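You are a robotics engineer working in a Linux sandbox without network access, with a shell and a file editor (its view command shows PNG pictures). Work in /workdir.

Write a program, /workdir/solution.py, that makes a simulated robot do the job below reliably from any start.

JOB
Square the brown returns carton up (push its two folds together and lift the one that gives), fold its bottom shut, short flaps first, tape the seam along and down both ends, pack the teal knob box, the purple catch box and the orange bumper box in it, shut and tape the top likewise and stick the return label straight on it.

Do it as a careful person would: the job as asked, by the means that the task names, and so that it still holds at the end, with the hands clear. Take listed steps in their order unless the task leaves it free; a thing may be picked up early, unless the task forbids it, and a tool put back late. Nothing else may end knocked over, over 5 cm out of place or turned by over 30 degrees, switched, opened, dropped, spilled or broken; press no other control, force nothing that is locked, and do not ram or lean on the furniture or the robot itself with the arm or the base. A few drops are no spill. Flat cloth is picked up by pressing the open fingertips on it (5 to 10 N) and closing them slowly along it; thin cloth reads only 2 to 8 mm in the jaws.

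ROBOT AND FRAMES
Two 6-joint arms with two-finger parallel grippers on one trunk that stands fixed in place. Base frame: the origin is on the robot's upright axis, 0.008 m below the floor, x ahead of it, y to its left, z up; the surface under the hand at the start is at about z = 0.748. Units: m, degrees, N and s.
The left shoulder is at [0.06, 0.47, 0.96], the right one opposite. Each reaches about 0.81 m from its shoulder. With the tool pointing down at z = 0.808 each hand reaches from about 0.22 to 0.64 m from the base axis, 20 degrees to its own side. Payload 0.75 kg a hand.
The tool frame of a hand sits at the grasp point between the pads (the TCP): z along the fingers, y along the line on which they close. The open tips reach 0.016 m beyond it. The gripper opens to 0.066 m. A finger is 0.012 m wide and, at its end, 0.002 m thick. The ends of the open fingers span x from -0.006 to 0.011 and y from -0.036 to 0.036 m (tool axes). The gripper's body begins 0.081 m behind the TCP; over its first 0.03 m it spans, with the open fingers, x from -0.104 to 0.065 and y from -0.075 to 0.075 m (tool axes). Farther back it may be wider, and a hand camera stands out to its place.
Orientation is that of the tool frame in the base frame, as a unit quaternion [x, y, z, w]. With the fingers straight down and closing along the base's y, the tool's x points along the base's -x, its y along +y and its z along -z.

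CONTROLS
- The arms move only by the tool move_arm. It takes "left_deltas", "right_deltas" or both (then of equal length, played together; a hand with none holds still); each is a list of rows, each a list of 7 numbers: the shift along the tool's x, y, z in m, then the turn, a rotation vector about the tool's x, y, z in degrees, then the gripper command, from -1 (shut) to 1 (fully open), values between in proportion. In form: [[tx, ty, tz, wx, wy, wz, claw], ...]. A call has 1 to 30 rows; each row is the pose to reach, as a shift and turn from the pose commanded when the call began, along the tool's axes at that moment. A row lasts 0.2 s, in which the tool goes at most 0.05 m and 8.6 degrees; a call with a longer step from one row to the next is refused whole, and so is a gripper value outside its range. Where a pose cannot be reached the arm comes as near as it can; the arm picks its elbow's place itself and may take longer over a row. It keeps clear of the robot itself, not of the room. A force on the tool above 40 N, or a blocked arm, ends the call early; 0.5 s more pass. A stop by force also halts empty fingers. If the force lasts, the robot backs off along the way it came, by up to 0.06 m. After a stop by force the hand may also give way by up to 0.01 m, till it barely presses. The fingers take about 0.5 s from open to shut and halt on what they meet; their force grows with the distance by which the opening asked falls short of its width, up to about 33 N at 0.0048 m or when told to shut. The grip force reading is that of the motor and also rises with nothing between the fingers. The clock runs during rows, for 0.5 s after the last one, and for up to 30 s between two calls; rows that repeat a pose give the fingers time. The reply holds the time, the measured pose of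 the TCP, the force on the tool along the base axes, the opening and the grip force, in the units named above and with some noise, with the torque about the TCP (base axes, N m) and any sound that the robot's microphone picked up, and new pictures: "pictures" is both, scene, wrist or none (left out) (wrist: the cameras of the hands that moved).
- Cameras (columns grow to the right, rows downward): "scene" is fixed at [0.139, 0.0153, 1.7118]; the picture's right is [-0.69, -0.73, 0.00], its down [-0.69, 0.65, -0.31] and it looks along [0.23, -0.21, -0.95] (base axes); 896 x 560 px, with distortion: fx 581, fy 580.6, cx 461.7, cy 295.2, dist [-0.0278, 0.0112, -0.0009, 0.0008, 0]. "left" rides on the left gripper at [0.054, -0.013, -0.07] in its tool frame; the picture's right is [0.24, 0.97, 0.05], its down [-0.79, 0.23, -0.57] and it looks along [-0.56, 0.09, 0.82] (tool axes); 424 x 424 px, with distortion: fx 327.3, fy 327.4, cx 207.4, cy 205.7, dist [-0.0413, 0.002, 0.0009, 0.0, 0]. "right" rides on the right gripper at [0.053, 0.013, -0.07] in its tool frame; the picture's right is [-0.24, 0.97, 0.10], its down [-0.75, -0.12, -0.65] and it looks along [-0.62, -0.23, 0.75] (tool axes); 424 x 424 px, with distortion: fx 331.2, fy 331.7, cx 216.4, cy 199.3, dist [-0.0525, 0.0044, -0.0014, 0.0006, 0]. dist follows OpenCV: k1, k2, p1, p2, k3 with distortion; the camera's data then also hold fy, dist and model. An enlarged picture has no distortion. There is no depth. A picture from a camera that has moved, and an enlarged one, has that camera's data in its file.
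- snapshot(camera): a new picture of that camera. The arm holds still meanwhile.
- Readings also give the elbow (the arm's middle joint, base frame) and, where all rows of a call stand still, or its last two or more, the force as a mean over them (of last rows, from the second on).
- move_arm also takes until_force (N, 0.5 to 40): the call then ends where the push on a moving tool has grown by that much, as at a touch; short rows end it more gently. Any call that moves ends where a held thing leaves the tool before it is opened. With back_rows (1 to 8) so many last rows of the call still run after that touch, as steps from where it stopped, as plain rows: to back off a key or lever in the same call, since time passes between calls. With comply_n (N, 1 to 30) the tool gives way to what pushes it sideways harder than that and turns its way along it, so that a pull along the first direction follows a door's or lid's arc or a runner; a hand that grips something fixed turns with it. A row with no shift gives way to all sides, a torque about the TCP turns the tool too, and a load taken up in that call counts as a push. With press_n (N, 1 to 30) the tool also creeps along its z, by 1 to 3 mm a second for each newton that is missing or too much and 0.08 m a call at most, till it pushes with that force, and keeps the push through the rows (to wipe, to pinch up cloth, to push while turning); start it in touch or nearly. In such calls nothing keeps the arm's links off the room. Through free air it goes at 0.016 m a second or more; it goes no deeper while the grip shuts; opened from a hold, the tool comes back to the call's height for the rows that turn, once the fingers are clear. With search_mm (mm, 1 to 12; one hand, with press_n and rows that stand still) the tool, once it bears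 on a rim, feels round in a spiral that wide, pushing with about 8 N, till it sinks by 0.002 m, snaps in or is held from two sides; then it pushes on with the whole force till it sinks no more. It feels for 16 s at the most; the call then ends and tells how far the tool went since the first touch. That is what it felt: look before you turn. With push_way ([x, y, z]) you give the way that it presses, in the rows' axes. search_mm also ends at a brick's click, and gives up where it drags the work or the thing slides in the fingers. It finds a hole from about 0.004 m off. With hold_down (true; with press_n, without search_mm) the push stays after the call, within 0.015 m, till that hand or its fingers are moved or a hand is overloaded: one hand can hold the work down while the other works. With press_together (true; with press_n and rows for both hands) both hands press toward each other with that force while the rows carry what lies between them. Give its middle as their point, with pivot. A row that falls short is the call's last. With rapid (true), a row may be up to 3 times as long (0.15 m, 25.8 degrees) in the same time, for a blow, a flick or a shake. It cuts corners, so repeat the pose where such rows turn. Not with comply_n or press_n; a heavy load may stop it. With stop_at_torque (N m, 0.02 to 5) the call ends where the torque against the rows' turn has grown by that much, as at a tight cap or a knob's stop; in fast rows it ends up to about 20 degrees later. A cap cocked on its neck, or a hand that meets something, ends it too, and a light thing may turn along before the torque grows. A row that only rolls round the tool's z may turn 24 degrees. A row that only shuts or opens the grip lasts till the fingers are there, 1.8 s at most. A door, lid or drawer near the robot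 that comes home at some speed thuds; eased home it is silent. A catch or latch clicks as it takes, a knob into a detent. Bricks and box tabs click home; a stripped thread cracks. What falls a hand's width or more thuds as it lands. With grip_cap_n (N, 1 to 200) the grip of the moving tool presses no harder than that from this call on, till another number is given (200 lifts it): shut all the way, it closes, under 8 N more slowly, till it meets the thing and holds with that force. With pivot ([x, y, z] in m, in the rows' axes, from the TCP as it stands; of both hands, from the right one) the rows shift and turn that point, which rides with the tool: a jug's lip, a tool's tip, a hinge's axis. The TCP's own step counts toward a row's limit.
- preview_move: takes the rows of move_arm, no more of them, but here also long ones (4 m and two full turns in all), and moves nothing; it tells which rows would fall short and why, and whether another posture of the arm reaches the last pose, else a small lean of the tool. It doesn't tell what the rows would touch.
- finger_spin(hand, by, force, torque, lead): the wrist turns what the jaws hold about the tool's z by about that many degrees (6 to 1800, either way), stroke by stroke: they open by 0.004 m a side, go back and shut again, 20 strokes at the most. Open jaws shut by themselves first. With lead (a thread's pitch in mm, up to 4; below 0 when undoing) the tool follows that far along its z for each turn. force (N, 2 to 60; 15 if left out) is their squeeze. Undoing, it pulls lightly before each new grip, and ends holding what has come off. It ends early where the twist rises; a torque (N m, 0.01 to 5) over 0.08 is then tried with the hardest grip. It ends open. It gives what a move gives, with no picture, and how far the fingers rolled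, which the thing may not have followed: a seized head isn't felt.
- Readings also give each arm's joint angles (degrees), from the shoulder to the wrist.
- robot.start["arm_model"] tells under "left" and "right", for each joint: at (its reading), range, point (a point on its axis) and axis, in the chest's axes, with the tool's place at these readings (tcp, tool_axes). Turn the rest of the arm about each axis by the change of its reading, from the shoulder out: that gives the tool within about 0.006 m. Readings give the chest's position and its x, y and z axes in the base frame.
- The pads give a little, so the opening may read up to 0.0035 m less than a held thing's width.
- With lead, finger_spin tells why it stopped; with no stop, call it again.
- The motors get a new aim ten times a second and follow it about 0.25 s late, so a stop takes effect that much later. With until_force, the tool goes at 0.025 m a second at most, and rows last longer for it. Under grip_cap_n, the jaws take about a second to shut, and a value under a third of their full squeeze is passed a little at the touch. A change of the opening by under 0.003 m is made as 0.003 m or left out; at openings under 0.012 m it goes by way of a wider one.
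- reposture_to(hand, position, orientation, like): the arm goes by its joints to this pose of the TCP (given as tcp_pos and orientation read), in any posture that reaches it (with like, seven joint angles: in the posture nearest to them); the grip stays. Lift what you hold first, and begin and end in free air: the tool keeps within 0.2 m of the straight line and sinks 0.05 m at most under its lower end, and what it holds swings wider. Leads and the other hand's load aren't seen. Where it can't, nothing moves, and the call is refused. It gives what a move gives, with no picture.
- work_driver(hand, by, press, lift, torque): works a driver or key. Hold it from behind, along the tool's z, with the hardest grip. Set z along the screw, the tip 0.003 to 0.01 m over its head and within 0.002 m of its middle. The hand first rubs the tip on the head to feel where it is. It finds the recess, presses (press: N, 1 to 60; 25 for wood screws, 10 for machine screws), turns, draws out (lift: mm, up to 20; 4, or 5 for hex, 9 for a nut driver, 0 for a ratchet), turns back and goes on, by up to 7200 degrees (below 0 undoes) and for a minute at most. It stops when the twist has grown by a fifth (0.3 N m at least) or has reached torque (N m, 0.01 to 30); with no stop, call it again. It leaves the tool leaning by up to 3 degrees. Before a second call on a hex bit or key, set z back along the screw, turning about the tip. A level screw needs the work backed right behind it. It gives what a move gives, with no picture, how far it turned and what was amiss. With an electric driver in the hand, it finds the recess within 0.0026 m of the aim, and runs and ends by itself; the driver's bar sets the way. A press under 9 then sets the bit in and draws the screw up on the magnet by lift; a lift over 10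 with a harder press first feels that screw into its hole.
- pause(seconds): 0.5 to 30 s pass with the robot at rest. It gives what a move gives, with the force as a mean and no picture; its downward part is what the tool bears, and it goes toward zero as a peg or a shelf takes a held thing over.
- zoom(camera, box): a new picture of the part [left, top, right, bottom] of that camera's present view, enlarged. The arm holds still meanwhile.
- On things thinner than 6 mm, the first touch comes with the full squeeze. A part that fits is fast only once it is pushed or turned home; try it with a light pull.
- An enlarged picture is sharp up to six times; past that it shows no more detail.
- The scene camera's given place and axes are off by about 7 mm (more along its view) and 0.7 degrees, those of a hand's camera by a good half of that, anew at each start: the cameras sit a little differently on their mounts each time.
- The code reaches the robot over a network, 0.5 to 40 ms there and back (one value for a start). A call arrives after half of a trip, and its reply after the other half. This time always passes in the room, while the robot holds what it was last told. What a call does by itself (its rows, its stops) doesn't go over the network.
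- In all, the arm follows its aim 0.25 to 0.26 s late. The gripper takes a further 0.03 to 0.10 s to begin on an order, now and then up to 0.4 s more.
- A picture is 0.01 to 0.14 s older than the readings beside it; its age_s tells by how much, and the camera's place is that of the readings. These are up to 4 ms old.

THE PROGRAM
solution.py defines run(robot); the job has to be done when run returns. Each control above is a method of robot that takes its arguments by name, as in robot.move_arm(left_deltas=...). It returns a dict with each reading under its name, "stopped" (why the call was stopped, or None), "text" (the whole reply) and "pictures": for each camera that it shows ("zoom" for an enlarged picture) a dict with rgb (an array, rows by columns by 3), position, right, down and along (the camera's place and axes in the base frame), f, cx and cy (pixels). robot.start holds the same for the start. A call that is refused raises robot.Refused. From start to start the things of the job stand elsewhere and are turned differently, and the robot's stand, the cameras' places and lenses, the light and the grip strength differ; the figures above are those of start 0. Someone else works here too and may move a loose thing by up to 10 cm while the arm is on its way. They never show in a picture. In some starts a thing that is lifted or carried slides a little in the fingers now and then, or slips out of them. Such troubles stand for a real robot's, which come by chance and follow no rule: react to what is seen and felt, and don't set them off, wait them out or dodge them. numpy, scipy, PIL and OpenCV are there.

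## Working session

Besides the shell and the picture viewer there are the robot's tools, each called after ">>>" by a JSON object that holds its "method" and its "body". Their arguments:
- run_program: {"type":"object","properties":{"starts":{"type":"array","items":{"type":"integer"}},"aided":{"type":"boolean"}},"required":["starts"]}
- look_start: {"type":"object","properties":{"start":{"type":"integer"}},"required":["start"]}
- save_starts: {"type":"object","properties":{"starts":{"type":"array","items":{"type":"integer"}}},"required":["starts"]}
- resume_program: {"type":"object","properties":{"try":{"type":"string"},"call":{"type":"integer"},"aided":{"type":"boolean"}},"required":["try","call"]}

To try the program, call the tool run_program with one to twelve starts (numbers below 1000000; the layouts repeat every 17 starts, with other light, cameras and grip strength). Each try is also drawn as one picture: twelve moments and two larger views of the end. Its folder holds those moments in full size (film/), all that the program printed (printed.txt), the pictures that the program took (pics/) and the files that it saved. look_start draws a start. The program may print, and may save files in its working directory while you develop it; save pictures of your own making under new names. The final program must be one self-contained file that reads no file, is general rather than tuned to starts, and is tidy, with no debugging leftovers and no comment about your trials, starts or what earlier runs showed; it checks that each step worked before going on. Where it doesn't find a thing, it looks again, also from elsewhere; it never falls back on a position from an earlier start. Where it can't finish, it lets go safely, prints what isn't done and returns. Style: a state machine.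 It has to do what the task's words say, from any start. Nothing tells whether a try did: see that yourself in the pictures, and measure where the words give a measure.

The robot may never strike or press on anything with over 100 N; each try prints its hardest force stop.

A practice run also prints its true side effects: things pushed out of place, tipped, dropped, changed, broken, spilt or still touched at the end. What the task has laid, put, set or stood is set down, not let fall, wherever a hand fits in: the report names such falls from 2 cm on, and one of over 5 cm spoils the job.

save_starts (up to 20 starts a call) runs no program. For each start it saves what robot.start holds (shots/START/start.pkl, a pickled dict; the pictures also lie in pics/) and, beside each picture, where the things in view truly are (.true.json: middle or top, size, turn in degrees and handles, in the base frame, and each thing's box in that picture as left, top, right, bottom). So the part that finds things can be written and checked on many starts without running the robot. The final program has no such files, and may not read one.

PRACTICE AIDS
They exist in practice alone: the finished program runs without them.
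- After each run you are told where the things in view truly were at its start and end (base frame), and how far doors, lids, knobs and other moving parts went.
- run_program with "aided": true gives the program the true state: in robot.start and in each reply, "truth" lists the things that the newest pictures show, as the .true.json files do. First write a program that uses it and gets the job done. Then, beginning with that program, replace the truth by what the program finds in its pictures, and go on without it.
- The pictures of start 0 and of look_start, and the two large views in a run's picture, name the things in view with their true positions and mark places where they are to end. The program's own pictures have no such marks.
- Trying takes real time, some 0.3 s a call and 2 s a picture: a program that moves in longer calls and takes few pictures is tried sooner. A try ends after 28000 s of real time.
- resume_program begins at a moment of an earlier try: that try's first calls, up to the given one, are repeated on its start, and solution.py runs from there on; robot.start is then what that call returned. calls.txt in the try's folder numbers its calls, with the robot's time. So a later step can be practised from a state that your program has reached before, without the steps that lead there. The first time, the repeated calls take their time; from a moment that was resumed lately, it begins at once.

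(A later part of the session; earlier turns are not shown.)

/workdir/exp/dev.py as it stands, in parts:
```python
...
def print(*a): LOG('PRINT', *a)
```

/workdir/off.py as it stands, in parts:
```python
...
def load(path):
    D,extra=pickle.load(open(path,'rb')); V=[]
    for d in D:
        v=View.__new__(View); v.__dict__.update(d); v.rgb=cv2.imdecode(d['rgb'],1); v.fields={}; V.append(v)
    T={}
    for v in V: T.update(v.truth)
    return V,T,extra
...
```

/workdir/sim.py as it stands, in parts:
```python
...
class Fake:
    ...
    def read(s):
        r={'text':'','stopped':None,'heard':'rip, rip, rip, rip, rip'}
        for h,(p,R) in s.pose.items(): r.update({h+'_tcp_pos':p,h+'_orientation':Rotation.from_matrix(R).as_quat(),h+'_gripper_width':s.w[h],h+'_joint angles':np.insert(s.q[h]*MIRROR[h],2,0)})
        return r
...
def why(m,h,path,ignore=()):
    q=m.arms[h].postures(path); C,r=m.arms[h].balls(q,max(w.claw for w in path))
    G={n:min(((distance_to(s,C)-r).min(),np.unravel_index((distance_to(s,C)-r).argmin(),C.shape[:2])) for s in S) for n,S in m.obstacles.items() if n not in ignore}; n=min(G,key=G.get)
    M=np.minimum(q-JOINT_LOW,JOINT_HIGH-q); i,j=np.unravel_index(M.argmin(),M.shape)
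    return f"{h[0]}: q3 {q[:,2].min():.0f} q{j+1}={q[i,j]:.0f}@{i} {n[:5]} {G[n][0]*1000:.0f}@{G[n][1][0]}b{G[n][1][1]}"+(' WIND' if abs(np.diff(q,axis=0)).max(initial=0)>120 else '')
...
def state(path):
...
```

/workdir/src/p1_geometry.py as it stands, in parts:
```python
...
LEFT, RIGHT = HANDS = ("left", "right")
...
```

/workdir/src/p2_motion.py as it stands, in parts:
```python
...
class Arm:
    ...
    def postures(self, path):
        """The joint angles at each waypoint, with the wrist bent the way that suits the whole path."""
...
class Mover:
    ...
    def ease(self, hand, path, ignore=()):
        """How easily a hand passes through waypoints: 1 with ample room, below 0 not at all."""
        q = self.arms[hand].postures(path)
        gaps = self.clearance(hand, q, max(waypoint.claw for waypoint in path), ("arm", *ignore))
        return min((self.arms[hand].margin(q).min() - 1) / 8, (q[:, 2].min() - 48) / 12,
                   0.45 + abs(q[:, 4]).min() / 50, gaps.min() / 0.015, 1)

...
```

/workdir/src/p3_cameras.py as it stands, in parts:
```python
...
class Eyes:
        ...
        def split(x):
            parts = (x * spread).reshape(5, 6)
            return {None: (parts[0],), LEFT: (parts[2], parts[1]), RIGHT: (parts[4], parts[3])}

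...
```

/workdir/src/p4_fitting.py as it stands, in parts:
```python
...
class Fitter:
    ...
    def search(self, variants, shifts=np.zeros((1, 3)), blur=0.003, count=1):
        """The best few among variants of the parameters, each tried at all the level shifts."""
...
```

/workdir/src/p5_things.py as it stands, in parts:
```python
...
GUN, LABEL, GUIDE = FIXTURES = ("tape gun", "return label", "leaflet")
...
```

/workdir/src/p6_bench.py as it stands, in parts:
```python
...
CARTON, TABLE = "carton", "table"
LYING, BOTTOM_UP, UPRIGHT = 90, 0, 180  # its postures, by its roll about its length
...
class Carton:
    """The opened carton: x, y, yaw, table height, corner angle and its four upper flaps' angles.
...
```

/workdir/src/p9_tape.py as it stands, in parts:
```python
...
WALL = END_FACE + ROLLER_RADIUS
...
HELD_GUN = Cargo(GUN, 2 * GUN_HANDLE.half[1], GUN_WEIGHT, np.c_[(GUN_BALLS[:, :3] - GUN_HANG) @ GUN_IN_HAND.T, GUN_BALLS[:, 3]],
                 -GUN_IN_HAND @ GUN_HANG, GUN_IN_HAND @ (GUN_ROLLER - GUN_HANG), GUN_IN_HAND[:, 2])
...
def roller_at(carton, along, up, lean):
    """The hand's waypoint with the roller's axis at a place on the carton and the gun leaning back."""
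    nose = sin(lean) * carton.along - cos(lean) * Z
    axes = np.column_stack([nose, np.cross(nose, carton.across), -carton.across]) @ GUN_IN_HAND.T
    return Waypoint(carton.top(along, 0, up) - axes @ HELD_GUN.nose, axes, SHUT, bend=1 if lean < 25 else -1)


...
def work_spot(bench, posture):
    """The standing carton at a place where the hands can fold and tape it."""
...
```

View /workdir/v/a.jpg

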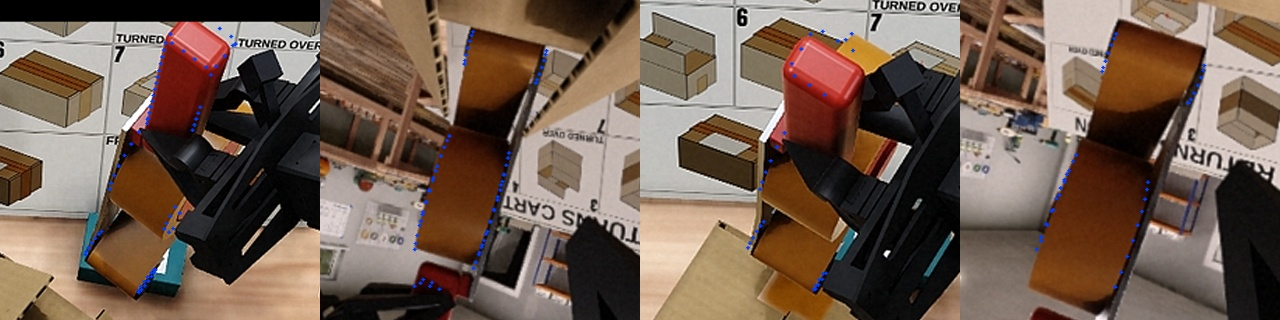

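```bash
cd /workdir && grep -h "left_grasp\|grasp" runs/081_start13/*.txt | head -2 | cut -c1-200; cat > /tmp/a.py <<'E'
exec(open('/workdir/sim.py').read())
for r,n in (('13',112),('15',133),('3',90),('5',187),('10',106)):
    job=state(f'runs/081_start{r}/state_{n:03d}.pkl'); m=job.mover; m.arms[RIGHT].cargo=HELD_GUN; m.obstacles.pop(GUN)
    for post in (BOTTOM_UP,UPRIGHT):
        c=Carton(post,job.work_spot.params)
        for lean in (0,-15,-25,-35):
            p=[roller_at(c,*s) for s in ((WALL+0.03,-0.03,lean),(WALL+0.02,-0.055,lean),(WALL-0.03,-0.055,lean),(WALL-0.03,-0.008,lean),(WALL,0.03,lean/2),(0.097,0.03,8))]
            if r in('3','10') or lean==-25: print(r,post,lean,round(m.ease(RIGHT,p,[CARTON]),2),why(m,RIGHT,p,[CARTON]),m.arms[RIGHT].postures(p)[2].round())
E
python3 /tmp/a.py
```

```text
13 0 -25 1 r: q3 65 q3=65@0 shoul 100@0b41 [  2.  21.  84.  58.  64. 121.]
13 180 -25 1 r: q3 74 q3=74@0 table 35@1b28 [  2.  26.  91.  64.  58. 108.]
15 0 -25 1 r: q3 83 q3=83@0 leafl 66@1b23 [ -1.  11. 100.  60.  66. 111.]
15 180 -25 1 r: q3 91 q2=25@1 teal  18@1b27 [ -1.  18. 106.  66.  60.  98.]
3 0 0 1 r: q3 90 q6=134@5 leafl 97@1b23 [ 19.  -4. 109.  47.  41. 115.]
3 0 -15 1 r: q3 83 q6=134@5 leafl 68@1b23 [  9.   7.  99.  55.  57. 114.]
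3 0 -25 1 r: q3 74 q3=74@0 leafl 50@1b23 [  4.  15.  92.  59.  65. 116.]
3 0 -35 1 r: q3 65 q3=65@0 leafl 35@1b23 [  1.  24.  85.  62.  73. 120.]
3 180 0 1 r: q3 103 q6=122@5 table 35@1b28 [ 19.   1. 118.  62.  33.  96.]
3 180 -15 1 r: q3 93 q2=19@1 leafl 33@1b23 [  9.  12. 107.  64.  50. 100.]
3 180 -25 0.99 r: q3 83 q2=28@1 leafl 15@1b23 [  4.  21.  99.  65.  59. 104.]
3 180 -35 -0.05 r: q3 73 q2=38@1 leafl -1@1b23 [  1.  30.  90.  66.  68. 108.]
5 0 -25 1 r: q3 82 q3=82@0 shoul 105@0b41 [ -7.  11.  98.  60.  67. 113.]
5 180 -25 1 r: q3 90 q2=24@1 table 35@2b28 [ -7.  17. 105.  65.  61. 100.]
10 0 0 1 r: q3 78 q6=139@5 shoul 108@0b41 [ 13.   4.  98.  42.  41. 122.]
10 0 -15 1 r: q3 70 q3=70@0 shoul 103@0b41 [  4.  15.  87.  52.  55. 121.]
10 0 -25 0.95 r: q3 59 q3=59@0 shoul 98@0b41 [ -1.  23.  80.  57.  64. 124.]
10 0 -35 -0.07 r: q3 47 q3=47@0 shoul 92@0b41 [ -4.  31.  72.  61.  72. 127.]
10 180 0 1 r: q3 92 q6=129@5 table 35@2b28 [ 13.   9. 107.  56.  32. 105.]
10 180 -15 1 r: q3 81 q3=81@0 table 35@1b28 [  4.  19.  95.  61.  48. 108.]
10 180 -25 1 r: q3 70 q3=70@0 table 35@2b28 [ -1.  27.  87.  63.  58. 112.]
10 180 -35 0.78 r: q3 57 q3=57@0 table 35@1b28 [ -4.  37.  78.  65.  67. 116.]
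```

```bash
cd /workdir && python3 - <<'E'
import re,glob
for R in sorted(glob.glob('runs/08[01]_*')):
    L=open(R+'/log.txt').read().split('\n'); cur=[]
    for l in L:
        if 'heard' in l: cur.append(re.sub(r".*heard': '(.*)'.*",r'\1',l).replace('rip','r').replace('snap','S').replace(', ',''))
        m=re.search(r'^\[(\d+).*T (\S+) (\S+) ROL (\S+) d (\S+) (lean\S+) (t\d+) (w\S+).* y(\S+) (t\d+)',l)
        if m: cur.append(f'{m[1]}:{m[4]} {m[6]} {m[7]} {m[8]} c{m[10]}')
        if re.search(r'\] rips',l):
            s=' | '.join(cur)
            if re.search(r'^[^\[]*\[1[12345]\d',s): print(R[5:].replace('_start',' '),s)
            cur=[]
E
python3 - <<'E'
import pickle
d=pickle.load(open('/workdir/shots/0/start.pkl','rb')); print([k for k in d if 'grasp' in k])
E
```

```text
080 0 r | 187:[123,6,-50] lean5 t92 w23.1 ct90 | rrr | 189:[65,10,16] lean-4 t91 w21.6 ct90
080 10 230:[125,-3,-59] lean3 t90 w22.8 ct89 | r | 232:[120,0,3] lean5 t90 w22.5 ct89
080 10 S | 252:[128,-7,-61] lean3 t91 w22.3 ct89 | r | 254:[122,2,1] lean4 t91 w22.3 ct89
080 10 S | 274:[130,-2,-61] lean2 t92 w22.3 ct89 | rrr | 276:[126,2,-2] lean6 t92 w22.5 ct89
080 10 r | 283:[130,-10,-47] lean12 t91 w21.9 ct89 | S | 285:[129,-10,-39] lean21 t90 w23.5 ct88 | r
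080 10 296:[134,-22,-27] lean41 t93 w22.1 ct90 | Srrr | 299:[27,-4,12] lean64 t84 w25.1 ct90
080 13 225:[127,-2,-60] lean6 t90 w22.8 ct90 | rrr | 227:[118,5,9] lean8 t90 w23.1 ct90
080 14 r | 236:[125,8,-47] lean6 t92 w24.1 ct90 | r | 238:[67,10,20] lean-4 t91 w21.7 ct90
080 14 S | r | 528:[126,-5,-59] lean7 t88 w24.4 ct90 | Srr | 530:[116,1,8] lean8 t88 w24.4 ct90
080 7 237:[125,3,-60] lean6 t90 w23.5 ct90 | rr | 239:[116,8,8] lean8 t91 w23.7 ct90
080 7 r | 494:[125,-1,-56] lean7 t89 w24.1 ct90 | Srrr | 496:[117,2,7] lean8 t88 w24.3 ct90
080 8 192:[127,-2,-59] lean5 t90 w23.4 ct90 | rrr | 194:[117,3,8] lean7 t91 w23.4 ct90
080 8 rSr | 507:[125,4,-56] lean6 t91 w23.5 ct90 | Srrr | 509:[116,7,8] lean8 t90 w23.7 ct90
081 13 239:[128,9,-56] lean3 t90 w22.4 ct87 | r | 241:[124,12,0] lean5 t90 w22.4 ct86
081 13 S | 248:[130,7,-60] lean4 t91 w22.4 ct87 | 250:[125,9,-2] lean6 t90 w22.8 ct86
081 13 331:[127,2,-58] lean3 t89 w22.4 ct88 | r | 333:[123,5,-1] lean4 t89 w22.4 ct87 | Sr
081 13 S | 386:[131,5,-59] lean4 t90 w22.4 ct88 | r | 388:[124,10,-1] lean5 t90 w22.4 ct87
081 13 S | 395:[131,6,-61] lean4 t91 w22.4 ct88 | r | 397:[124,8,-2] lean6 t91 w22.8 ct87
081 13 S | 450:[131,2,-58] lean4 t89 w22.4 ct88 | r | 452:[126,5,-1] lean6 t89 w22.8 ct87
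081 13 S | 459:[131,3,-60] lean4 t90 w22.4 ct88 | r | 461:[124,5,-2] lean6 t90 w22.8 ct87
081 13 S | 514:[129,5,-59] lean4 t90 w22.4 ct88 | 516:[122,8,0] lean5 t90 w22.4 ct87
081 13 523:[128,4,-60] lean3 t90 w22.4 ct88 | r | 525:[122,7,-2] lean5 t90 w22.8 ct87
081 15 r | 223:[123,2,-45] lean4 t90 w22.6 ct90 | rrr | 225:[74,5,15] lean-2 t89 w21.6 ct90
081 5 r | 284:[125,2,-47] lean5 t91 w23.1 ct90 | rrr | 286:[68,8,16] lean-4 t91 w21.7 ct90
['left_grasp_force', 'right_grasp_force']
```

```bash
cd /workdir && W=170 ./F 5 20 160 | grep "find \|shift\|drag\|calib" | grep -v "gun\|label\|leafl"; grep -E "^\[(13[2-4])," runs/081_start5/readings.txt | cut -c1-80; ./P 081_start5 3 420 50 130 131 135 
```

```text
28 calib (112 68 47 50 88 64 54 106 43 77 70 72 31 70 138 139 109) .407 (-.008 -.004 -.007 -.287 -.330 1.134) [array([ 2.156 -.268 -.17  -3.747  3.436 -1.436]) array
28 find flat carton (.455 -.264 -93 .738 1.000) .366 | [.453 -.269 .737] -94
28 find teal knob box (.329 -.031 -2 .738 1.065) .708 | [.331 -.033 .754] -3
28 find purple catch box (.466 .032 58 .738 1.067) .749 | [.469 .028 .753] 57
28 find orange bumper box (.328 .082 61 .738 1.069) .61 | [.331 .08 .751] 60
28 drag (-.043 .025)
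28 shift purple catch box (-.060 .015 -30 0 0) .318 (('right' (0 55 9)) np.float64(.7610984482150354))
31 find purple catch box (.469 .034 58 .738 1.067) .624 | [.469 .028 .753] 57
42 find flat carton (.455 -.265 -93 .738 1.000) .273 | [.453 -.269 .737] -94
48 find flat carton (.421 -.242 -95 .738 1.000) .295 | [.419 -.247 .737] -96
79 find flat carton (.421 -.212 -94 .738 1.000) .4 | [.422 -.213 .737] -96
79 drag (-.010 -.028)
83 find flat carton (.423 -.212 -95 .738 1.000) .32 | [.422 -.213 .737] -96
88 find flat carton (.410 -.236 -94 .738 1.000) .323 | [.409 -.237 .737] -95
127 shift teal knob box (.090 -.015 -60 0 0) .677 (('left' (0 55 9)) 1)
131 find teal knob box (.325 -.043 -6 .738 1.065) .424 | [.328 -.043 .754] -8
134 FAIL go<lift<pick_box<shift_box<clear_boxes<set_in_place ('the move was stopped: stopped in row 5 (left hand): the held thing left the tool
146 find flat carton (.423 -.309 -95 .738 1.000) .139 | [.417 -.232 .737] -95
146 shift teal knob box (.105 .000 -60 0 0) .999 (('left' (0 55 9)) 1)
150 find teal knob box (.326 -.047 -6 .738 1.065) .478 | [.328 -.047 .754] -8
[132, [0.3133, -0.0616, 0.7744], [-2.8, 9.0, 4.8], 0.0657, [0.2558, -0.5446, 1.0
[133, [0.3126, -0.0637, 0.7744], [-2.4, 9.8, 4.3], 0.0573, [0.2558, -0.5446, 1.0
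[134, [0.315, -0.064, 0.8301], [-0.6, 1.9, 0.7], 0.0218, [0.2556, -0.545, 1.0406
```

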